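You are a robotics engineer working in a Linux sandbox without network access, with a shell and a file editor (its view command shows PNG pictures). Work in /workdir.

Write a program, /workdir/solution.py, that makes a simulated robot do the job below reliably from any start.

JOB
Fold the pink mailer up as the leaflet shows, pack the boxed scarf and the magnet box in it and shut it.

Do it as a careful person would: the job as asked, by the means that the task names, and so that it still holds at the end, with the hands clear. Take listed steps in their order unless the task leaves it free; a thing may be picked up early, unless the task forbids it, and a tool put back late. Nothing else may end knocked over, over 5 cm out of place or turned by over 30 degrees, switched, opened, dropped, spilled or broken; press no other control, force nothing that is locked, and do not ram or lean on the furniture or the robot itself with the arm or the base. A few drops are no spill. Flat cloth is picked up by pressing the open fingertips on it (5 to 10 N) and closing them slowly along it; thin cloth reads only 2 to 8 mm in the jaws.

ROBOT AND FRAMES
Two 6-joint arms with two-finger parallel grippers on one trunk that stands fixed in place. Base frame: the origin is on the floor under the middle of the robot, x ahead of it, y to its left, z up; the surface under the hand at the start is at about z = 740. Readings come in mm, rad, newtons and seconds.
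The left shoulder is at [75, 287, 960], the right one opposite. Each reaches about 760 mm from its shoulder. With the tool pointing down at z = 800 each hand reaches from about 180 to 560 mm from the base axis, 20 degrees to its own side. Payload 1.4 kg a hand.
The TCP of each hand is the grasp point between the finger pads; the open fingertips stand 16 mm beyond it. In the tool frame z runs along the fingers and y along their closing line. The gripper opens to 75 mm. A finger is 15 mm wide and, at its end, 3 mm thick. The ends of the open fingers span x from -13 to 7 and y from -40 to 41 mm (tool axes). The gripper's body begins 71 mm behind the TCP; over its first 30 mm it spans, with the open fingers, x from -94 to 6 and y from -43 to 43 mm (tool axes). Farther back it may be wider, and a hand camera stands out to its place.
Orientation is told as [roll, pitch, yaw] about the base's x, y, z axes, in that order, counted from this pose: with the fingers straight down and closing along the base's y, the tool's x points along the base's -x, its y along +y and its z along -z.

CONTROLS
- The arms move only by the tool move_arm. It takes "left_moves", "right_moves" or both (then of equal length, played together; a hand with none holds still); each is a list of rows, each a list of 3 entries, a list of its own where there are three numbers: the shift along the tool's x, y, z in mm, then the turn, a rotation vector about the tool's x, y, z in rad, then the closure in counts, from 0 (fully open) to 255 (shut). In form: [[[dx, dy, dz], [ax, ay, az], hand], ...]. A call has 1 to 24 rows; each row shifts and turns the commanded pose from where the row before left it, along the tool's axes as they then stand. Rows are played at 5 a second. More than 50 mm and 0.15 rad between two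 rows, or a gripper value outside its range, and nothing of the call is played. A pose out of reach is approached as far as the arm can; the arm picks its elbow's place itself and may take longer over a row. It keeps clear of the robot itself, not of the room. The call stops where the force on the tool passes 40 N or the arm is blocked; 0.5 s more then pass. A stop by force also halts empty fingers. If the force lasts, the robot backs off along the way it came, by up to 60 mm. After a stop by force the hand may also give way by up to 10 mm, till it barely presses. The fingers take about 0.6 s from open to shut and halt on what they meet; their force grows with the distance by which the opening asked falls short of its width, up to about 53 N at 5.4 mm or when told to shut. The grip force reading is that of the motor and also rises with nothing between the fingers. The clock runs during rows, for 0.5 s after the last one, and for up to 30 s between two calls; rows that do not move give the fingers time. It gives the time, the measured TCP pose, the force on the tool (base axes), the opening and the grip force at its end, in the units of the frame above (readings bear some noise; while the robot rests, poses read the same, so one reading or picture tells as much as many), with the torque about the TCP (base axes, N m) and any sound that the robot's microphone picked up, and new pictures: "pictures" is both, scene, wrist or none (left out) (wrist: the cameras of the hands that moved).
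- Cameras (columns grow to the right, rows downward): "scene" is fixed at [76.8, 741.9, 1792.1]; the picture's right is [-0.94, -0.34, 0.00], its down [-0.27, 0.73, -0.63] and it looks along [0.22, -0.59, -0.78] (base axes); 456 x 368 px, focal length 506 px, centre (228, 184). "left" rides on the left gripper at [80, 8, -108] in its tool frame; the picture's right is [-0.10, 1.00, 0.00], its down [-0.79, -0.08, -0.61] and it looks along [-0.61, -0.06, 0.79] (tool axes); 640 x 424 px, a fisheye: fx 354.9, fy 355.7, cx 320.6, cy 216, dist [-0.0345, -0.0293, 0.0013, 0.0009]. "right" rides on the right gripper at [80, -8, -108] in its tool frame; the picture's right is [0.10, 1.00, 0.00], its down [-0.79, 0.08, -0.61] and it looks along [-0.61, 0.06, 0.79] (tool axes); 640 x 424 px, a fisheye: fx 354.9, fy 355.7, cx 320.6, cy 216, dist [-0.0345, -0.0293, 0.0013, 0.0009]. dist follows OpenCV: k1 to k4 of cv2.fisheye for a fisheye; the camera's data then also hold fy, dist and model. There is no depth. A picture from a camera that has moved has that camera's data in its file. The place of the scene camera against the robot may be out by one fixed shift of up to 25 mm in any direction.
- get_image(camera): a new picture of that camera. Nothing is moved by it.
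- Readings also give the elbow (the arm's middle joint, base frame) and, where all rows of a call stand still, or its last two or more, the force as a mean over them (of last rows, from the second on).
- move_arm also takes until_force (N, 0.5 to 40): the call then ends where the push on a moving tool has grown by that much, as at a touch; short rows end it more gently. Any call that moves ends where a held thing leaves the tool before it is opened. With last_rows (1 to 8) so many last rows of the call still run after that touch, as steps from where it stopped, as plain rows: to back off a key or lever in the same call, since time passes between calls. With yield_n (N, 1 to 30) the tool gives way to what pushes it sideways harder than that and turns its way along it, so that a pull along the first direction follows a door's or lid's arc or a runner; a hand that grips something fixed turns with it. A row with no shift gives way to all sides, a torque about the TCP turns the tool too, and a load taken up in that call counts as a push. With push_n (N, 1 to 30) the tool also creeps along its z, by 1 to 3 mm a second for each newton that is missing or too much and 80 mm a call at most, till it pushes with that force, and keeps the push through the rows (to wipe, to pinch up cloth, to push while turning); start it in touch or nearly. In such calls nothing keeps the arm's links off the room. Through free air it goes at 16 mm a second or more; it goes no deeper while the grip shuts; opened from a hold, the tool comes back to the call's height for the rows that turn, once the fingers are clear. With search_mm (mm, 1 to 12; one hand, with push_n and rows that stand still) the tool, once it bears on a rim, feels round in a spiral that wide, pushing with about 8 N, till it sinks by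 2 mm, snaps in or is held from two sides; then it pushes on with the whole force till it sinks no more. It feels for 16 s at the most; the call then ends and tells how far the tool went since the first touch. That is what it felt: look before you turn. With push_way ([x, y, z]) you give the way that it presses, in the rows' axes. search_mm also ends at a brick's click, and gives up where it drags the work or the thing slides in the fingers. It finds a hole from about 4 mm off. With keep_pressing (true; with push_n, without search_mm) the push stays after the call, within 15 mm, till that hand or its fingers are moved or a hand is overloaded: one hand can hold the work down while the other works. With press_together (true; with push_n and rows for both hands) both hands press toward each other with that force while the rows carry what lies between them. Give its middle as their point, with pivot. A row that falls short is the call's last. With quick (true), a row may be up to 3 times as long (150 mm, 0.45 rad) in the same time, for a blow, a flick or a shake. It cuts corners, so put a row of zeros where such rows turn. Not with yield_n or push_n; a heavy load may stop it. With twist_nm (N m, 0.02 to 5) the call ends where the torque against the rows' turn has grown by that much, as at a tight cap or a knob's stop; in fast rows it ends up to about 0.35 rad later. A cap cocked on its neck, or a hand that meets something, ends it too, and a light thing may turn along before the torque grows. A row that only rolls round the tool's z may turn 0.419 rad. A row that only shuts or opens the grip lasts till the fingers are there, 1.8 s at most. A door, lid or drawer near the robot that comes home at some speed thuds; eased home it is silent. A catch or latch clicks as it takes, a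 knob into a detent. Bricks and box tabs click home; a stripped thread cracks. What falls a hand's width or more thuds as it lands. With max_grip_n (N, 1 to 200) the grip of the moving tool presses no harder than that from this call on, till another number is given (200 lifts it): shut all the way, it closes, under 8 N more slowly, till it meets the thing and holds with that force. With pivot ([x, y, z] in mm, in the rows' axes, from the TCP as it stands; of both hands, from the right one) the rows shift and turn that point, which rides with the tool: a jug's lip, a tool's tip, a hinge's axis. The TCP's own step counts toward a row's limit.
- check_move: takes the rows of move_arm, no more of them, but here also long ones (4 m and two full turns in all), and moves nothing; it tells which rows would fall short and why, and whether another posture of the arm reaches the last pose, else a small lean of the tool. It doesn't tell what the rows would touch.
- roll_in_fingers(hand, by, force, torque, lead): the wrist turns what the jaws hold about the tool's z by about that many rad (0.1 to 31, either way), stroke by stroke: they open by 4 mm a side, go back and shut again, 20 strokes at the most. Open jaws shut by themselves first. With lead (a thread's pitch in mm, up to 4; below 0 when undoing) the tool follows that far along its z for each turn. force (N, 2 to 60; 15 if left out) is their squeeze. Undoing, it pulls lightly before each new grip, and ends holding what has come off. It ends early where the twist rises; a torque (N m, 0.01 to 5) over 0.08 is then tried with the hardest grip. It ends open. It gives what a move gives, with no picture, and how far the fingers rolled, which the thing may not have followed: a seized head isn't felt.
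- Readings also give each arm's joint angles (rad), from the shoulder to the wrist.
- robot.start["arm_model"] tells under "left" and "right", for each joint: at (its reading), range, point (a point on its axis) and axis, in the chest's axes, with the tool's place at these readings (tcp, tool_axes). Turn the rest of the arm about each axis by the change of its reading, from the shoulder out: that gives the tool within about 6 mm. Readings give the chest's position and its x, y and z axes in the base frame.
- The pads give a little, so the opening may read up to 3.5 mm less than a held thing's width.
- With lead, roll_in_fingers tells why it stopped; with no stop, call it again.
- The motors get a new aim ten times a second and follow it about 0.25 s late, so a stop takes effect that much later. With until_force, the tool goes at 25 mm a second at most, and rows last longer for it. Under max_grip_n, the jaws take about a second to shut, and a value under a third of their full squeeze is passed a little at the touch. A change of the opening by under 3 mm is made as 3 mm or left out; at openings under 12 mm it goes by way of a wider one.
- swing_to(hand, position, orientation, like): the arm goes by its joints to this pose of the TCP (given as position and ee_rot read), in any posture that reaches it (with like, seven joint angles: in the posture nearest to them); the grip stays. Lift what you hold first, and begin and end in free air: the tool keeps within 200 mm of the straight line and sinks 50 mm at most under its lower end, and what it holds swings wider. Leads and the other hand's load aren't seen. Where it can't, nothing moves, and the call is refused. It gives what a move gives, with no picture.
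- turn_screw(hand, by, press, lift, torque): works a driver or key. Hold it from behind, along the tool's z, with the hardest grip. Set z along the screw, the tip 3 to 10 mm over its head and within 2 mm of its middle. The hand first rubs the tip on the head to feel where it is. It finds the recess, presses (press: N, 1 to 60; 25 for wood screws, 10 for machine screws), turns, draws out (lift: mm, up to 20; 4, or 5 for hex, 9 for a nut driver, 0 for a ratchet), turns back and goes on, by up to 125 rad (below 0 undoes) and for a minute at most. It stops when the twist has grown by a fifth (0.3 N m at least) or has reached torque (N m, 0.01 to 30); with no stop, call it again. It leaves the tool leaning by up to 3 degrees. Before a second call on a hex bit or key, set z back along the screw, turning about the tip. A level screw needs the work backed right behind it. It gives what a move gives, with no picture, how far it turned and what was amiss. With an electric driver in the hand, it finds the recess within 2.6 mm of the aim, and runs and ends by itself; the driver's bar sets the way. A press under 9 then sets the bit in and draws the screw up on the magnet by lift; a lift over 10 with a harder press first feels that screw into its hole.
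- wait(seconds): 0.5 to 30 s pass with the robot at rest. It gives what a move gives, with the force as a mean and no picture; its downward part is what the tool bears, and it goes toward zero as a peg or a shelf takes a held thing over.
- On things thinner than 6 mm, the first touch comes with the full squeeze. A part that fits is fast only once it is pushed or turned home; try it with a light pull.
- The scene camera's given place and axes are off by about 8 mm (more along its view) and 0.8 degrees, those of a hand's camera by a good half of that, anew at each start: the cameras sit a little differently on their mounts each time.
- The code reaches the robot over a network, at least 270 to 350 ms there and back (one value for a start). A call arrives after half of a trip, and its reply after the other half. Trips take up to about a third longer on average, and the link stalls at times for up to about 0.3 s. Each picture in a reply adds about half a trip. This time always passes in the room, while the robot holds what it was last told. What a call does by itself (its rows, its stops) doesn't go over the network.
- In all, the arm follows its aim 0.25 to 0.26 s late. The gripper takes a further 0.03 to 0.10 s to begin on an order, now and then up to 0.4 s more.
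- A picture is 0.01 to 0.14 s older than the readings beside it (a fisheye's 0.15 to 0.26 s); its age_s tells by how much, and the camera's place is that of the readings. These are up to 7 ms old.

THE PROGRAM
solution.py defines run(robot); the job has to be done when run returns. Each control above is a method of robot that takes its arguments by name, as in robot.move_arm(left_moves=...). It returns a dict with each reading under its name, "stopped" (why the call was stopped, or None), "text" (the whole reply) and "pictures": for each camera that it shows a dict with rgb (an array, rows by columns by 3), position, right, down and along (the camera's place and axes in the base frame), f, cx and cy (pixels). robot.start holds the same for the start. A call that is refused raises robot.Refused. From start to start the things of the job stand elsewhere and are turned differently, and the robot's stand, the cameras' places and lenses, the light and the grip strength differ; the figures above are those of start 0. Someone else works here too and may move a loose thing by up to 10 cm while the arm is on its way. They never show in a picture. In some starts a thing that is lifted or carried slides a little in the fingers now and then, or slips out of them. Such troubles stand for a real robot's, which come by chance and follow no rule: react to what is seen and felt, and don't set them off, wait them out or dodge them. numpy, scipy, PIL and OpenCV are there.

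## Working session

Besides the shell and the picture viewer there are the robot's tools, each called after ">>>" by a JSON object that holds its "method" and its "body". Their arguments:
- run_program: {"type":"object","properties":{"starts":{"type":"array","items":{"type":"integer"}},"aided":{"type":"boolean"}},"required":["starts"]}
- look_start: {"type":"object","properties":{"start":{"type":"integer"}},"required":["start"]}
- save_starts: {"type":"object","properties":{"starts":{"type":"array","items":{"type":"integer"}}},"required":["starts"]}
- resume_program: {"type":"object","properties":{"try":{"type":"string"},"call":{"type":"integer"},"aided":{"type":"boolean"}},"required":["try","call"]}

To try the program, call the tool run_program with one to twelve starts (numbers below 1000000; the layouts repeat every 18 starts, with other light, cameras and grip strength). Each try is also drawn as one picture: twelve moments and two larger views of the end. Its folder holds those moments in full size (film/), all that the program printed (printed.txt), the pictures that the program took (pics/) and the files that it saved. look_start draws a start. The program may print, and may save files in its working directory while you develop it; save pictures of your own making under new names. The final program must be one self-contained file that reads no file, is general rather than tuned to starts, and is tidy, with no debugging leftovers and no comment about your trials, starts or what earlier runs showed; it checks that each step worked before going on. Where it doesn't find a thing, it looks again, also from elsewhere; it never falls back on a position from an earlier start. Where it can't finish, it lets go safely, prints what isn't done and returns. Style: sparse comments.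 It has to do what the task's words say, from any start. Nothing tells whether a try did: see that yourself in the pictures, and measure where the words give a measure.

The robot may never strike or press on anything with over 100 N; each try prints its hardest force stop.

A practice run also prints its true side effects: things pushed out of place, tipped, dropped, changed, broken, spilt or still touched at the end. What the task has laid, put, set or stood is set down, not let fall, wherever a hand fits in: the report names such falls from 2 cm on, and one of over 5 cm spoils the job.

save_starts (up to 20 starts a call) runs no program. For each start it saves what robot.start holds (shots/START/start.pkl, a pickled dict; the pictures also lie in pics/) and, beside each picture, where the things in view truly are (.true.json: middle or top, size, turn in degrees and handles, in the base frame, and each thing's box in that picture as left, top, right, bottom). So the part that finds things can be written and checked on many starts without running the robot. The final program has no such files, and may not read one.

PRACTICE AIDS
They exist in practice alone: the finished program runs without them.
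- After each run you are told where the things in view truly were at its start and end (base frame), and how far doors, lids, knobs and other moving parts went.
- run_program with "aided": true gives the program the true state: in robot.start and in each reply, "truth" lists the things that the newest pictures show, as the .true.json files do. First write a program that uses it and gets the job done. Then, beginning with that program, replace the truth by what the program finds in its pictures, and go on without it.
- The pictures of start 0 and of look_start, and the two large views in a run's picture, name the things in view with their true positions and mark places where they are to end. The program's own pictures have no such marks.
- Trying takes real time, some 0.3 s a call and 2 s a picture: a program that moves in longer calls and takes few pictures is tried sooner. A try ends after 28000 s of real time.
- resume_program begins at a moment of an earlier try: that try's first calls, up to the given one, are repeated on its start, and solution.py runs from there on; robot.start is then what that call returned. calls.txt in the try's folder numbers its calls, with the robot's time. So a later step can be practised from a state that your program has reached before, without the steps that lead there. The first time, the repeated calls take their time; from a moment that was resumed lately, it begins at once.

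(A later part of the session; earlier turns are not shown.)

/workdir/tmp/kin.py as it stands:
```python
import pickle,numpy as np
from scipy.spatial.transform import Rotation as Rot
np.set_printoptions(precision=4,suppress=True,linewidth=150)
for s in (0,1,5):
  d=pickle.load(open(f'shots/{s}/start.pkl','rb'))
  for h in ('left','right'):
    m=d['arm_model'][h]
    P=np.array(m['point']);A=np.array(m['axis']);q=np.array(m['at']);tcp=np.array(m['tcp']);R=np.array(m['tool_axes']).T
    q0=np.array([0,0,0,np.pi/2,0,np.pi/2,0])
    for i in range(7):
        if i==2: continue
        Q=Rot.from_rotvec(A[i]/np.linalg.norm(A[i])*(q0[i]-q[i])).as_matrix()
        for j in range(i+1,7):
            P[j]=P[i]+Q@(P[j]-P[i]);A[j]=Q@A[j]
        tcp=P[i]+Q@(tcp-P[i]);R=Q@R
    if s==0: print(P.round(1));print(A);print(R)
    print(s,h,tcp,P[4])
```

```bash
cd /workdir && wc -l dev/*.py && cat mk.sh && cat dev/job.py
```

```text
    63 dev/base1.py
    33 dev/cam.py
    54 dev/clear.py
   127 dev/dev.py
    15 dev/ev.py
    47 dev/exp.py
   342 dev/eye.py
     6 dev/film.py
    27 dev/fork.py
    13 dev/hdr.py
     4 dev/ids.py
   687 dev/job.py
    93 dev/kin.py
    55 dev/model.py
     8 dev/off.py
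    14 dev/rep.py
   291 dev/rig.py
    13 dev/sheet.py
   208 dev/sim.py
    85 dev/track0.py
     9 dev/try.py
    29 dev/var.py
    25 dev/x1.py
     5 dev/x10.py
    15 dev/x11.py
    64 dev/x2.py
    80 dev/x3.py
    89 dev/x4.py
    65 dev/x5.py
    70 dev/x6.py
    28 dev/x7.py
    47 dev/x8.py
    29 dev/x9.py
  2740 total
cd /workdir/dev; cat kin.py cam.py model.py eye.py rig.py job.py dev.py $1.py > ../solution.py


WORK_X = 408
CARRY_LEAN = 12


def span(a, b, step):
    return np.linspace(a, b, 1 + max(1, math.ceil(abs(b - a) / step)))


def along(table, t):
    """The columns of a table of rows, interpolated at t on its first column."""
    table = np.array(table, float)
    return [np.interp(t, table[:, 0], column) for column in table.T[1:]]


def wall_axes(end, wall, ear=0):
    """Up a wall (end: -1 front, 1 back), out along its ear, and the ear's inward normal."""
    (c, s), (C, S) = cs(wall), cs(ear)
    inward, side = vec(-end * s, 0, c), vec(0, 1, 0)
    return vec(end * c, 0, s), C * side + S * inward, C * inward - S * side


def ear_point(end, wall, ear, up, out, off=0):
    u, d, n = wall_axes(end, wall, ear)
    return vec(WALL_X * end, EAR_Y, CARD / 2) + up * u + out * d - off * n


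def ear_pinch(end, table, wall, camera_up=False, opening=0):
    """The tool on an ear; the table's rows are wall angle, ear angle, slant of the fingers, up and out."""
    ear, slant, up, out = along(table, wall)
    u, d, _ = wall_axes(end, wall, ear)
    c, s = cs(slant)
    return tool(ear_point(end, wall, ear, up, out), -(c * d + s * u), (c * u - s * d) * (1 if camera_up else -1),
                TIP + [0, max(0, opening / 2 - 2), 0])


BACK_ARC = [(0, 42, -5, 38, 23), (20, 42, 10, 38, 23), (58, 38, 28, 38, 24), (80, 15, 29, 39, 24),
            (100, -15, 29, 39, 24), (130, -24, 29, 39, 24), (158, -35, 29, 39, 24)]
FRONT_LIFT = [(0, 42, 0, 38, 16), (30, 42, 18, 39, 16), (70, 28, 42, 41, 16), (95, 12, 46, 42, 16)]
FRONT_ARC = [(50, 20, 32, 38, 14), (70, 15, 32, 38, 14), (95, -10, 32, 38, 14), (130, -22, 32, 38, 14),
             (165, -38, 32, 37, 14)]
EAR_LIFT = [(6, 0), (14, 1), (24, 5), (32, 9.5), (38, 15)]
SIDE_LIFT = [(6, 0), (14, 0), (34, -2), (48, 2), (58, 8), (70, 16), (82, 27)]
# ear angle, then the tool's ahead, inward and camera bearing
SWEEP = {-1: [(-25, 25, 34, 247), (20, 25, 27, 245), (60, 20, 26, 243), (100, 10, 26, 240), (150, -11, 28, 249)],
         1: [(-50, -2, 28, 208), (20, -2, 30, 232), (50, 13, 36, 240), (100, 25, 42, 243), (150, 35, 44, 246)]}
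# the inner fingertip's x, y and z, the tool's ahead and inward lean and the opening
RAISE = [(-13, 199, 7, 27, 38, 0), (-13, 192, 20, 27, 38, 0), (-13, 181, 41, 27, 38, 0), (-13, 163, 63, 27, 38, 14),
         (-13, 141, 79, 27, 36, 40), (-13, 119, 89, 27, 34, 64), (-13, 96, 94, 27, 32, 64), (-13, 76, 91, 27, 32, 64)]
ROLL = [(-13, 62, 83, 27, 32, 64), (-13, 53, 71, 27, 30, 64), (-13, 50, 57, 27, 24, 62), (-13, 53, 44, 27, 16, 54),
        (-13, 60, 32, 27, 12, 42), (-9, 62, 21, 30, 6, 36), (-6, 65, 13, 31, 0, 30)]
REROLL = [(-13, 100, 94, 27, 32, 75), (-13, 60, 84, 27, 32, 75), (-13, 30, 78, 27, 32, 75), (-13, 35, 60, 27, 25, 64),
          (-13, 42, 44, 27, 16, 54), (-13, 54, 32, 27, 12, 42), *ROLL[-2:]]
PINCH = [(-6, 70, 15, 31, 0, 22), (-6, 74, 19, 31, 0, 17), (-6, 77.5, 24, 31, 0, 13)]
WALL, EAR = {-1: 'front', 1: 'back'}, {-1: 'fear', 1: 'bear'}
ITEMS = {'boxed scarf': (120, 54, 18), 'magnet box': (72, 46, 16)}


def astride(x, y, z, ahead=27, inward=0, opening=0):
    return pose((x, y, z), ahead, inward, 180, TIP - [0, opening / 2, 0])


def flap(name, back, lid, angle):
    """A flap of the lid as a frame: origin on its crease, x along the lid, y outward, z into the box."""
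    F = fold({'back': back, 'lid': lid, name: angle})[name]
    origin = {'wingL': (115.3, WING_Y), 'tuck': (219.7, 0), 'lid': (115.3, 0)}[name]
    return F @ frame(p=[*origin, CARD / 2])


def flap_pinch(F, x, y, slant):
    c, s = cs(slant)
    return F @ tool((x, y, 0), vec(-c, -s, 0), vec(-s, c, 0))


class Job(Rig):
    def survey(self):
        self.mailer = frame(p=(WORK_X, 0, TABLE))
        views = [View(picture) for picture in self.robot.start['pictures'].values()]
        move, _ = seek([Shade(view, inv(self.mailer) @ view.pose) for view in views], self.angles, 210, (-24, 0, 24))
        self.mailer = self.mailer @ move
        self.calibrate()

    def calibrate(self):
        over = pose((-30, 110, 110), 10, 15, 180)
        shots = {arm: [] for arm in self.arms}
        for opening in (75, 0):
            self.go({arm: [over] for arm in self.arms}, opening=opening, still=4)
            for arm in self.arms:
                shots[arm].append((self.picture(arm), arm.opening))
        for arm in self.arms:
            arm.lens = find_lens(arm.s, shots[arm])
            self.look(arm)

    def park(self, *arms):
        self.go({arm: [pose((-50, 220, 130), 10, 20, 150)] for arm in arms}, still=1)
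        for arm in arms:
            arm.resync()

    def inspect(self, arm, *mishaps):
        """Look at the whole mailer from above one side; failing that, from elsewhere and for any fold."""
        for point, camera in (((0, 190, 120), 170), ((-40, 210, 170), 160), ((-70, 150, 190), 185)):
            arm.go(pose(point, 5, 30, camera), still=1)
            arm.resync()
            if self.look(arm, *mishaps):
                return
            self.spread, self.drift = {c: max(spread, 20) for c, spread in self.spread.items()}, 40
        raise Trouble('the mailer is not to be seen')

    def hold(self, arm, x, y, ahead, inward, camera, force=20, short=0):
        """Press the floor down; short keeps the wrist in front of the upright lid on the way there."""
        def at(z, short=0):
            return pose((x - short, y, z), ahead, inward, camera)
        arm.go(shifted(at(105, short), (-15, 40, 0)), at(80, short), at(20, short), at(20), opening=0, still=2)
        self.look(arm)
        arm.settle(at(9), tries=1, near=2)
        for less in (0, 3, 6):
            arm.press(5, rows=4)
            if arm.press(force - less, rows=6, keep_pressing=True):
                return
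        raise Trouble('the mailer could not be held down')

    def unhold(self, arm):
        arm.rise(20)
        T = arm.pose()
        arm.go(shifted(T, (-10, 10, 70)), shifted(T, (-25, 90, 95)))
        self.park(arm)

    def pry(self, arm, x, edge, lift, ahead, preload, opening, **expected):
        """Lift a flap off the table by the friction of one finger pad on its cut edge; lift has rows of up, inward."""
        def at(gap, z):
            return pose((x, edge + gap, z), ahead, 7, 188, vec(7, opening / 2, 14.5))
        arm.go(at(25, 85), at(16, 60), at(14, 20), opening=opening, still=2)
        self.look(arm)
        arm.settle(at(8, 10), near=2)
        arm.go(at(7, 3), step=5)
        arm.press(7, rows=7)
        self.note(arm, 'down', False)
        arm.press(3, by=(0, apply(at(-preload, 0), TIP)[1] - arm.tip()[1], 0), rows=6)
        self.note(arm, 'preloaded', False)
        inward, top = self.mailer[:3, 1] * -arm.s, lift[-1][0]
        path = [shifted(arm.aim, inward * along(lift, up)[0] + UP * up) for up in span(6, top, 3.5)]
        self.play({arm: [(T, arm.grip) for T in path + path[-1:]]})
        self.note(arm, 'pried')
        arm.sag = np.zeros(6)
        arm.go(at(14, top + 2), still=1)
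        arm.level(0)
        arm.expect(**expected)
        self.look(arm)

    def pry_ear(self, arm, end):
        for preload in (15, 21, 27, 21):
            if arm.angle(EAR[end]) > 10:
                return
            self.pry(arm, end * 80, 134.5, EAR_LIFT, 18 if end > 0 else 5, preload, 75, **{EAR[end]: (12, 9)})
        if arm.angle(EAR[end]) < 10:
            raise Trouble('an ear would not lift off the table')

    def scoop_ear(self, arm, end, at):
        """Pinch an ear of a wall that lies flat, one finger sliding in under it."""
        self.pry_ear(arm, end)
        T = at(0, 36)
        arm.go(shifted(T, (0, 62, 40)), opening=36)
        arm.settle(shifted(T, (0, 45, -3)), 1)
        self.look(arm)
        low = UP * (4 - apply(T, TIP + [0, 16, 0])[2])
        arm.settle(shifted(T, low + (0, 36, 0)), 1)
        arm.go(shifted(T, low + (0, 12, 0)), shifted(T, (0, -2, -1)), step=8, still=1)
        arm.go(*[at(0, o) for o in (29, 22, 15, 8)], opening=(29, 22, 15, 8), still=1)
        arm.set_grip(0, rows=4, max_grip_n=25)
        self.note(arm, 'grip')

    def pinch_ear(self, arm, T):
        arm.go(shifted(T, -T[:3, 2] * 70), opening=34)
        arm.settle(shifted(T, -T[:3, 2] * 45), 1)
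        self.look(arm)
        arm.go(T, step=10, still=1)
        arm.set_grip(0, rows=4, max_grip_n=200)
        self.note(arm, 'grip')

    def turn(self, arm, at, *stops):
        """Carry the pinched ear round through these wall angles; False as soon as the fingers are empty."""
        for a, b in zip(stops, stops[1:]):
            if arm.opening > 1:
                arm.go(*[at(t) for t in span(a, b, 4)[1:]], still=1)
                self.note(arm, f'turn {b}', False)
        return arm.opening > 1

    def let_go(self, arm, end, wall, ear):
        """wall, ear: the angles that they should spring back to."""
        held, T, self.drift = arm.opening > 1, arm.pose(), 15
        arm.set_grip(26, max_grip_n=200)
        arm.go(shifted(T, -T[:3, 2] * 50 + (0, 10, 5)), still=1)
        arm.expect(**{WALL[end]: (wall, 10) if held else (40, 25), EAR[end]: (ear, 10 if held else 20)})
        self.look(arm)
        arm.go(shifted(T, -T[:3, 2] * 70 + (-15, 35, 20)))

    def push_blank(self, end, x):
        """Both hands push on the side panels' edges at this end till the mailer's middle is at x, square."""
        def at(gap, z):
            return pose((end * (49.7 + gap), 186, z), 0, 33, 90)
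        self.go({arm: [shifted(at(12, 70), (0, 25, 0)), at(12, 16)] for arm in self.arms}, opening=0, still=2)
        for arm in self.arms:
            self.look(arm)
            arm.settle(at(12, 5), tries=1, near=2)
        goal = frame(p=[x, self.mailer[1, 3], TABLE])
        way = {arm: goal @ arm.own(at(1.5, 0)) for arm in self.arms}
        self.press({arm: np.zeros(3) for arm in self.arms}, 2, rows=4)
        for gain in (1, 1.2):
            by = {arm: (apply(way[arm], TIP) - apply(arm.in_base(), TIP)) * [gain, 0, 0] for arm in self.arms}
            self.press(by, 2, rows=3 + int(max(abs(b[0]) for b in by.values()) / 8))
        self.press({arm: vec(end * 16, 0, 0) for arm in self.arms}, 1, rows=3)
        self.mailer = goal
        for arm in self.arms:
            arm.rise(15)
        self.go({arm: [shifted(at(15, 70), (0, 25, 0))] for arm in self.arms}, still=1)
        for arm in self.arms:
            self.look(arm)

    def square(self, slack=12, nearer_only=False):
        x, yaw = self.mailer[0, 3], math.degrees(math.asin(self.mailer[1, 0]))
        ahead = 186 * abs(cs(yaw)[1])
        if x > WORK_X + slack or abs(yaw) > slack / 2.4:
            self.push_blank(1, min(WORK_X, x - ahead))
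        if self.mailer[0, 3] < WORK_X - slack and not nearer_only:
            self.push_blank(-1, WORK_X)

    def back_wall(self, arm):
        """Fold the wall far past upright and keep it there a while, so that it stays up."""
        def at(wall, opening=0):
            tilt, yaw = along([(60, 0, 0), (80, 2, 0), (105, 2, 0), (125, 0, 4), (155, 0, 12)], wall)
            return frame(rz(yaw) @ rx(tilt), UP * 1.5 * tilt) @ ear_pinch(1, BACK_ARC, wall, False, opening)
        for _ in range(4):
            self.park(arm)
            self.hold(arm.other, -8, 42, 18, 20, 90)
            start = self.angles['back'] if self.angles['back'] > 20 else 0
            if start:
                self.pinch_ear(arm, at(start))
            else:
                self.scoop_ear(arm, 1, at)
            if self.turn(arm, at, start, max(start, 40), max(start, 65)):
                arm.set_grip(0, max_grip_n=200)
            held = self.turn(arm, at, max(start, 65), 92)
            self.unhold(arm.other)
            if held:
                self.mailer = frame(p=[WORK_X, self.mailer[1, 3], TABLE])
                arm.go(at(100), step=10)
            if self.turn(arm, at, 100, 140, 162):
                self.robot.wait(seconds=10)
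            self.turn(arm, at, 162, 97)
            arm.expect(wing=(-10, 12), tuck=(5, 12), front=(2, 5))
            arm.other.expect(bear=(-15, 10))
            self.let_go(arm, 1, 89, -10)
            self.park(*self.arms)
            self.square()
            if self.angles['back'] > 68:
                return
        raise Trouble('the back wall would not stay up')

    def front_wall(self, arm):
        """Lift the wall with one grip on its ear, then fold it far past upright with another."""
        def lifting(wall, opening=0):
            return ear_pinch(-1, FRONT_LIFT, wall, True, opening)

        def over(wall):
            return ear_pinch(-1, FRONT_ARC, wall)
        self.hold(arm.other, 14, 52, 5, 25, 76, short=58)
        for _ in range(6):
            if self.angles['front'] < 22:
                self.scoop_ear(arm, -1, lifting)
                self.turn(arm, lifting, 0, 60, 96, 65)
                self.let_go(arm, -1, 40, 15)
            else:
                start = max(self.angles['front'], 50)
                arm.go(pose((-90, 170, 110), 10, 35, 150))
                self.pinch_ear(arm, over(start))
                if self.turn(arm, over, start, 120, 157):
                    self.robot.wait(seconds=10)
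                self.turn(arm, over, 157, 97)
                arm.other.expect(fear=(-20, 10))
                self.let_go(arm, -1, 89, -10)
            if self.angles['front'] > 72:
                self.park(arm)
                self.unhold(arm.other)
                return self.square(slack=24)
        raise Trouble('the front wall would not stay up')

    def hold_floor(self, arm):
        self.hold(arm, -14, 51, 9, 23, 91)

    def sweep_ear(self, arm, end, last):
        def at(angle):
            lean = along([(0, self.angles[WALL[end]]), (40, 86), (100, 86), (160, 78)], angle)[0]
            return pose(ear_point(end, lean, angle, 19, 32, 4.5), *along(SWEEP[end], angle))
        first = min(arm.angle(EAR[end]), 20) - 30
        wide = shifted(at(first), (end * 8, 42, 8))
        arm.go(pose((end * 25, 190, 110), 5, 28, 240), shifted(wide, (0, 20, 55)), wide, opening=0, still=2)
        self.look(arm)
        arm.settle(shifted(at(first), (end * 6, 26, 0)), tries=1, near=3)
        arm.go(*[at(t) for t in span(first, last, 10)], step=12, still=1)
        if last > 150:
            arm.settle(at(last), near=2.5)
            self.robot.wait(seconds=4)
< truncated lines 340-397 >
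...           arm.expect(outer=(85, 7), top=(33, 9), inner=(6, 4))
            self.look(arm, dict(outer=55, top=65), dict(outer=16, top=75), dict(outer=0, top=10))
            if arm.angle('outer') > 68:
                return
            arm.go(shifted(arm.pose(), (-10, 35, 55)), step=15)
            arm.expect(outer=(arm.angle('outer') * .4, 12), top=(arm.angle('top') * .5, 14), inner=(2, 4))
        raise Trouble('a side wall would not rise')

    def fold_side(self, arm):
        """Roll the inner wall over the ears, start its tabs in their slots and press them home from the ridge."""
        self.raise_side(arm)
        self.heard = ''
        for roll in (ROLL, REROLL, REROLL, REROLL, REROLL):
            self.follow(arm, roll)
            self.start_tabs(arm)
            arm.expect(outer=(90, 1), top=(78, 4), inner=(102, 4), fear=(90, 1), bear=(90, 1))
            self.over_ridge(arm, -28, 82, 17, 5, 2, dict(outer=52, top=53, inner=66))
            if arm.angle('outer') > 75:
                for force in (5, 11, 17, 22):
                    arm.press(force, rows=5 if force < 9 else 3)
                    self.note(arm, f'ridge {force}', False)
                arm.rise(18)
            if self.heard.count('click') > 1:
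                return arm.expect(top=(86, 3), inner=(94, 3), front=(89, 2), back=(89, 2))
        raise Trouble('a side wall did not latch')

    def start_tabs(self, arm):
        """A light pinch brings the tabs over their slots, and sliding down the wall draws them in."""
        self.follow(arm, PINCH, 2)
        arm.set_grip(0, rows=5, max_grip_n=16)
        self.note(arm, 'pinched', False)
        if 6 < arm.opening < 12:
            self.mailer = self.mailer @ frame(p=(0, arm.s * (arm.tip()[1] - 84.7), 0))
            for force in (12, 20, 26):
                if 'click' not in self.heard and arm.tip()[2] > 7:
                    arm.press(force, rows=5)
                    self.note(arm, f'slid {force}', False)
        self.leave_wall(arm)
        self.drift = 8

    def over_ridge(self, arm, x, y, ahead, inward, opening, *mishaps):
        def at(z):
            return pose((x, y, z), ahead, inward, 180)
        arm.go(at(82), opening=opening, still=2)
        self.look(arm, *mishaps)
        arm.settle(at(72))

    def take_wall(self, arm, z, x=-12, ahead=27):
        def at(z):
            return astride(x, 84.7, z, ahead)
        for _ in range(3):
            arm.go(at(84), opening=34, still=2)
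            self.look(arm)
            arm.settle(at(76), 1)
            arm.go(at(z), step=15, still=1)
            arm.set_grip(0, rows=4, max_grip_n=200)
            self.note(arm, 'wall held')
            if 6 < arm.opening < 14:
                return
            self.leave_wall(arm)
        raise Trouble('a side wall could not be gripped')

    def hold_wall(self, arm):
        """Hold the box down by a finished side wall."""
        self.take_wall(arm, 32)
        for force in (6, 12):
            arm.press(force, rows=3)
        arm.press(17, rows=3, keep_pressing=True)
        self.note(arm, 'holding', False)

    def leave_wall(self, arm):
        arm.set_grip(28, rows=3, max_grip_n=200)
        arm.rise(24)
        T = arm.pose()
        arm.go(shifted(T, (-8, 0, 80 - apply(T, TIP)[2])), step=15, still=1)

    def lean_lid(self, arm):
        """Bend the lid back, to make room for the wrists over the box."""
        def at(lid):
            return pose(apply(flap('lid', 86, 0, lid), (80, 58, 3)), 46, 12, 170)
        arm.go(*[at(a) for a in span(25, -44, 6)], opening=0, step=12, still=3)
        self.note(arm, 'lid leant')
        arm.go(at(-15), at(20), astride(-12, 85, 90, 31))
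        arm.expect(lid=(-17, 9), back=(86, 3))

    def find(self, arm, name, around, reach):
        """The top of an item within reach of a point of the base frame, or None."""
        view = self.picture(arm)
        hidden = gripper_mask(view, arm.lens, arm.opening)
        U, quality = spot(view, arm.in_base() @ arm.lens, hidden, ITEMS[name], around, reach)
        return U if quality > .42 else None

    def search(self, name):
        arms = self.arms if name == 'boxed scarf' else self.arms[::-1]
        for x, y, camera in ((-95, 300, 180), (-30, 400, 130), (-120, 170, 180)):
            for arm in arms:
                arm.go(pose((x, y, 220), 15, 5, camera), opening=75, still=2)
                U = self.find(arm, name, apply(self.mailer, (30, 270 * arm.s, ITEMS[name][2])), 280)
                if U is not None:
                    return U
                self.park(arm)
        raise Trouble(f'the {name} is nowhere to be seen')

    def pick(self, name):
        """Grip an item across its width and lift it a little; gives the arm, or None."""
        _, width, height = ITEMS[name]
        U = self.search(name)
        arm = self.left if apply(inv(self.mailer), U[:3, 3])[1] > 0 else self.right

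        def at(up, out=0):
            V = arm.own(inv(self.mailer) @ U)
            bearing = (math.degrees(math.atan2(V[1, 0], V[0, 0])) - 35) % 180 + 35
            return frame(rz(bearing - 90), V[:3, 3]) @ pose((0, out, up - height), 0, CARRY_LEAN, 90)
        for up, out in ((105, 25), (44, 0), (44, 0), (44, 0), (44, 0)):
            arm.settle(at(up, out), 1, near=4, opening=75)
            before, U = U, self.find(arm, name, vec(*U[:2, 3], TABLE + height), 130)
            if U is None or not out and np.linalg.norm(U[:2, 3] - before[:2, 3]) < 9:
                break
        if U is not None:
            arm.settle(at(30), 1)
            arm.go(at(4), step=9, still=2)
            arm.set_grip(0, rows=4, max_grip_n=30)
            self.note(arm, 'gripped')
            if abs(arm.opening - width) < 5:
                arm.go(at(20), step=10, still=1)
                if abs(arm.opening - width) < 5:
                    return arm
            arm.set_grip(75, max_grip_n=200)
        arm.rise(70)
        return None

    def place(self, arm, name, level):
        _, width, height = ITEMS[name]

        def at(up, y=0):
            return pose((2, y, up), 4, CARRY_LEAN, 90)
        if arm.tip()[1] > 200:
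            arm.go(at(22, 200))
        arm.go(at(82, 185), at(82), still=2)
        self.look(arm)
        arm.settle(at(78), 1)
        if abs(arm.opening - width) < 5:
            arm.go(at(level + 9), step=14, still=1)
            arm.press(4, rows=5)
            self.note(arm, 'down')
        arm.set_grip(width + 7, rows=3, max_grip_n=200)
        arm.rise(12)
        arm.go(at(78), step=15, still=1)
        self.look(arm)
        packed = self.lies_inside(arm, name, level + height)
        arm.go(at(100, 150))
        self.park(arm)
        return packed

    def lies_inside(self, arm, name, top):
        """Whether the middle of the box shows the colour of this item's top."""
        view = self.picture(arm)
        points = np.mgrid[-15:16:5, -24:25:6, top:top + 1].reshape(3, -1).T
        at = view.project(apply(inv(arm.in_base() @ arm.lens) @ self.mailer, points)).astype('float32')
        rgb = cv2.remap(view.rgb.astype('float32'), at[None, :, 0], at[None, :, 1], cv2.INTER_LINEAR)[0]
        bluish = rgb[:, 2] > 1.1 * rgb[:, 0]
        share = np.mean(bluish if name == 'boxed scarf' else ~bluish & (rgb[:, 1] > .84 * rgb[:, 0]))
        print('   inside', share, np.median(rgb, 0))
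        return share > .55

    def pack(self, name, level):
        for _ in range(5):
            arm = self.pick(name)
            if arm and self.place(arm, name, level):
                return
        raise Trouble(f'the {name} could not be packed')

    def centre(self):
        """Slide the box by one wall to where both hands reach its lid well; gives the arm that holds it."""
        arm = self.left if self.mailer[1, 3] > 0 else self.right
        here, self.mailer = self.mailer, frame(p=[LID_X, 0, TABLE])
        self.park(arm.other)
        path, self.mailer = between(here, self.mailer, 70), here
        self.steady(arm)
        for self.mailer in path:
            arm.go(astride(-32, 85, 46, 37), step=12)
        arm.settle(astride(-32, 85, 46, 37), 1)
        self.drift = 15
        return arm

    def steady(self, arm):
        """Grip a side wall at its front end, clear of the lid's wing."""
        arm.go(astride(-45, 135, 105, 33))
        self.take_wall(arm, 46, -32, 37)

    def start_wing(self, arm):
        """Pinch the wing and give it a first fold, bringing the lid upright on the way."""
        def at(lid, wing):
            return flap_pinch(flap('wingL', 89, lid, wing), 62, 30, 48)

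        def first(share=0, away=0):
            now, upright = vec(self.angles['lid'], arm.angle('wing')), vec(-4, max(arm.angle('wing'), 0))
            R = at(-4, max(arm.angle('wing'), -5))[:3, :3]
            return frame(R, at(*now + share * (upright - now))[:3, 3] - R[:, 2] * away)
        arm.go(first(0, 75), first(0, 50), opening=50, still=2)
        self.look(arm)
        arm.go(first(), step=12, still=1)
        arm.go(*[first(t) for t in np.linspace(0, 1, 9)], opening=np.linspace(24, 0, 9), still=2, max_grip_n=25)
        self.note(arm, 'clamped')
        arm.go(*[at(-4, wing) for wing in span(max(arm.angle('wing'), 0), PRE, 6)], still=1)
        self.note(arm, 'wing')
        arm.go(*[at(-4, wing) for wing in span(PRE, 42, 8)], still=1)
        T = at(-4, 42)
        arm.set_grip(30, max_grip_n=200)
        arm.go(shifted(T, -T[:3, 2] * 55), step=15, still=1)
        arm.expect(wing=(40, 12), lid=(-3, 7))
        self.look(arm, dict(wing=0))

    def crease_wing(self, arm):
        """Swing the wing in with the near finger and squeeze it flat against the lid, which the far finger backs."""
        def at(wing, away=0):
            c, s = cs(wing)
            opening = 32 * s + np.interp(wing, (100, 170), (14, 2))
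            inward = np.interp(wing, (45, 90, 170), (0, WIN, 2))
            T = tool((68, WING_Y + 32 * c - inward + away, 32 * s + 1), vec(-cs(56)[0], -cs(56)[1], 0), vec(-1, 1, 0),
                     TIP - [0, opening / 2, 0])
            return flap('lid', 89, 0, self.angles['lid']) @ T, opening

        def swing(*wings, **how):
            poses, openings = zip(*map(at, wings))
            arm.go(*poses, opening=openings, **how)
        first = min(arm.angle('wing'), 80)
        arm.go(at(first, 65)[0], at(first, 40)[0], opening=at(first)[1], still=2)
        self.look(arm)
        arm.settle(at(first, 22)[0], 1)
        swing(*span(first, 100, 8), step=10, still=1)
        self.note(arm, 'creased 100')
        swing(*span(100, 170, 8), step=10, still=2)
        self.note(arm, 'creased 170')
        self.robot.wait(seconds=4)
        swing(*span(170, 122, 12))
        arm.go(at(90, 22)[0], at(90, 60)[0], opening=at(90)[1], step=12, still=1)
        arm.expect(wing=(92, 12), lid=(self.angles['lid'], 6))
        self.look(arm, dict(wing=first))

    def fold_wing(self, arm):
        for _ in range(6):
            self.inspect(arm)
            if arm.angle('wing') > 86:
                return
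            if arm.angle('wing') < 28:
                self.start_wing(arm)
            self.crease_wing(arm)
        raise Trouble('a wing of the lid would not stay folded')

    def fold_tuck(self, arm):
        """Pinch the tuck flap and give it a light fold: it has to stay springy to hold the lid shut."""
        def at(lid, tuck):
            return flap_pinch(flap('tuck', 89, lid, tuck), 28, 44, 52)
        for _ in range(4):
            if self.angles['tuck'] > 38:
                return
            T = at(self.angles['lid'], self.angles['tuck'])
            arm.go(shifted(T, -T[:3, 2] * 55), opening=50, still=2)
            self.look(arm)
            lid, first = self.angles['lid'], self.angles['tuck']
            arm.go(at(lid, first), step=12, still=1)
            arm.set_grip(0, rows=4, max_grip_n=200)
            self.note(arm, 'tuck held', False)
            arm.go(*[at(np.interp(t, (first + 20, TUCK_FOLD), (lid, -14)), t) for t in span(first, TUCK_FOLD, 6)], still=2)
            self.note(arm, 'tuck')
            arm.go(*[at(np.interp(t, (50, TUCK_FOLD), (0, -14)), t) for t in span(TUCK_FOLD, 50, 6)], still=1)
            T = at(0, 50)
            arm.set_grip(36)
            arm.go(shifted(T, -T[:3, 2] * 55), step=15, still=1)
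            arm.expect(tuck=(48, 12), lid=(-3, 7))
            self.look(arm, dict(tuck=5))
        raise Trouble('the tuck flap would not fold')

    def hold_ridge(self, arm, x, ahead):
        """One fingertip presses on a side wall's ridge and the other hooks over its outer edge."""
        arm.go(pose((x - 10, 150, 100), ahead, 24, 180), opening=9)
        self.over_ridge(arm, x, 90, ahead, 24, 9)
        arm.press(5, rows=5)
        arm.press(11, rows=3)
        arm.press(RIDGE, rows=4, keep_pressing=True)
        self.note(arm, 'ridge')

    def leave_ridge(self, arm):
        arm.rise(15)
        arm.go(shifted(arm.pose(), (-15, 50, 25)))
        self.park(arm)

    def tuck_in(self, arm):
        """The near finger pushes the tuck flap in while the far one brings the lid down."""
        def near(point, opening, ahead=AHEAD):
            return pose(point, ahead, 14, 90, TIP - [0, opening / 2, 0])

        def fork(lid, tuck, up=0):
            """The pose and the opening that put one fingertip on the flap and the other on the lid."""
            P = apply(flap('tuck', 89, lid, tuck), (REACH, 15, -1.5))
            L, (c, s) = flap('lid', 89, 0, lid), cs(AHEAD)
            opening = np.clip((apply(inv(L), P)[2] + 1.5) / -(L[:3, 2] @ (c, 0, s)), 30, 60)
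            return near(P + UP * up, opening), opening
        self.hold_ridge(arm.other, -12, 16)
        T, opening = fork(self.angles['lid'], self.angles['tuck'], 25)
        arm.go(shifted(T, (0, 80, 25)), T, opening=opening, still=2)
        self.look(arm)
        lid, first = self.angles['lid'], self.angles['tuck']
        arm.settle(fork(lid, first, 7)[0], 1)
        path = [(lid, first), (lid + 8, 82), *TUCK_PATH]
        for A, B in zip(path, path[1:]):
            poses, openings = zip(*[fork(*k) for k in np.linspace(A, B, 6)])
            arm.go(*poses, opening=openings, step=6, still=1)
            self.note(arm, f'fork {B}')
        arm.go(*[near((x, 15, z), *rest) for x, z, *rest in SHUT], opening=[row[2] for row in SHUT], step=5, still=1)
        self.note(arm, 'lowered')
        arm.press(10, rows=8)
        self.note(arm, 'home')
        self.robot.wait(seconds=10)
        arm.rise(20)
        arm.go(near((-80, 30, 125), 48, 3), near((-80, 60, 140), 48), still=1)
        arm.expect(lid=(86, 8), tuck=(90, 8), back=(89, 3), front=(89, 3))
        self.look(arm, dict(lid=65, tuck=75), dict(lid=42, tuck=64))
        self.inspect(arm)
        self.park(arm)
        self.leave_ridge(arm.other)


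LID_X, TUCK_FOLD, RIDGE, AHEAD, REACH, PRE, WIN = 395, 95, 18, 12, 30, 80, 8
TUCK_PATH = [(44, 85), (52, 108), (60, 118), (68, 114)]
SHUT = [(-56, 72, 48, 9), (-68, 70, 48, 5), (-76, 66, 48, 3)]
```

```bash
cd /workdir && sed -n 335,400p dev/job.py
```

```text
                swept.append(ears[0])
            else:
                return
        raise Trouble('the ears would not stay folded in')

    def lift_side(self, arm):
        for preload in (21, 25, 21, 29, 25, 18, 29, 25, 0):
            if 2 * arm.angle('outer') + arm.angle('top') + arm.angle('inner') > 6:
                return
            if preload:
                self.pry(arm, -6, 214.7, SIDE_LIFT, 22, preload, 56, outer=(0, 2), top=(9, 7), inner=(0, 2))
        raise Trouble('a side would not lift off the table')

    def follow(self, arm, rows, step=10):
        arm.go(*[astride(*row) for row in rows], opening=[row[-1] for row in rows], step=step, still=1)
        self.note(arm, 'roll', False)

    def raise_side(self, arm):
        """One finger slides under the side and pushes it up against the ears."""
        for square in (85, 89, 91, 91):
            self.fold_ears(arm, 84, square)
            self.lift_side(arm)
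            arm.go(astride(-13, 238, 60, 27, 25), astride(-13, 232, 16, 27, 38), opening=0, still=2)
            self.look(arm)
            arm.settle(astride(-13, 224, 7, 27, 38), 1)
            self.follow(arm, RAISE)
            arm.expect(outer=(85, 7), top=(33, 9), inner=(6, 4))
            self.look(arm, dict(outer=55, top=65), dict(outer=16, top=75), dict(outer=0, top=10))
            if arm.angle('outer') > 68:
                return
            arm.go(shifted(arm.pose(), (-10, 35, 55)), step=15)
            arm.expect(outer=(arm.angle('outer') * .4, 12), top=(arm.angle('top') * .5, 14), inner=(2, 4))
        raise Trouble('a side wall would not rise')

    def fold_side(self, arm):
        """Roll the inner wall over the ears, start its tabs in their slots and press them home from the ridge."""
        self.raise_side(arm)
        self.heard = ''
        for roll in (ROLL, REROLL, REROLL, REROLL, REROLL):
            self.follow(arm, roll)
            self.start_tabs(arm)
            arm.expect(outer=(90, 1), top=(78, 4), inner=(102, 4), fear=(90, 1), bear=(90, 1))
            self.over_ridge(arm, -28, 82, 17, 5, 2, dict(outer=52, top=53, inner=66))
            if arm.angle('outer') > 75:
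                for force in (5, 11, 17, 22):
                    arm.press(force, rows=5 if force < 9 else 3)
                    self.note(arm, f'ridge {force}', False)
                arm.rise(18)
            if self.heard.count('click') > 1:
                return arm.expect(top=(86, 3), inner=(94, 3), front=(89, 2), back=(89, 2))
        raise Trouble('a side wall did not latch')

    def start_tabs(self, arm):
        """A light pinch brings the tabs over their slots, and sliding down the wall draws them in."""
        self.follow(arm, PINCH, 2)
        arm.set_grip(0, rows=5, max_grip_n=16)
        self.note(arm, 'pinched', False)
        if 6 < arm.opening < 12:
            self.mailer = self.mailer @ frame(p=(0, arm.s * (arm.tip()[1] - 84.7), 0))
            for force in (12, 20, 26):
                if 'click' not in self.heard and arm.tip()[2] > 7:
                    arm.press(force, rows=5)
                    self.note(arm, f'slid {force}', False)
        self.leave_wall(arm)
        self.drift = 8
```

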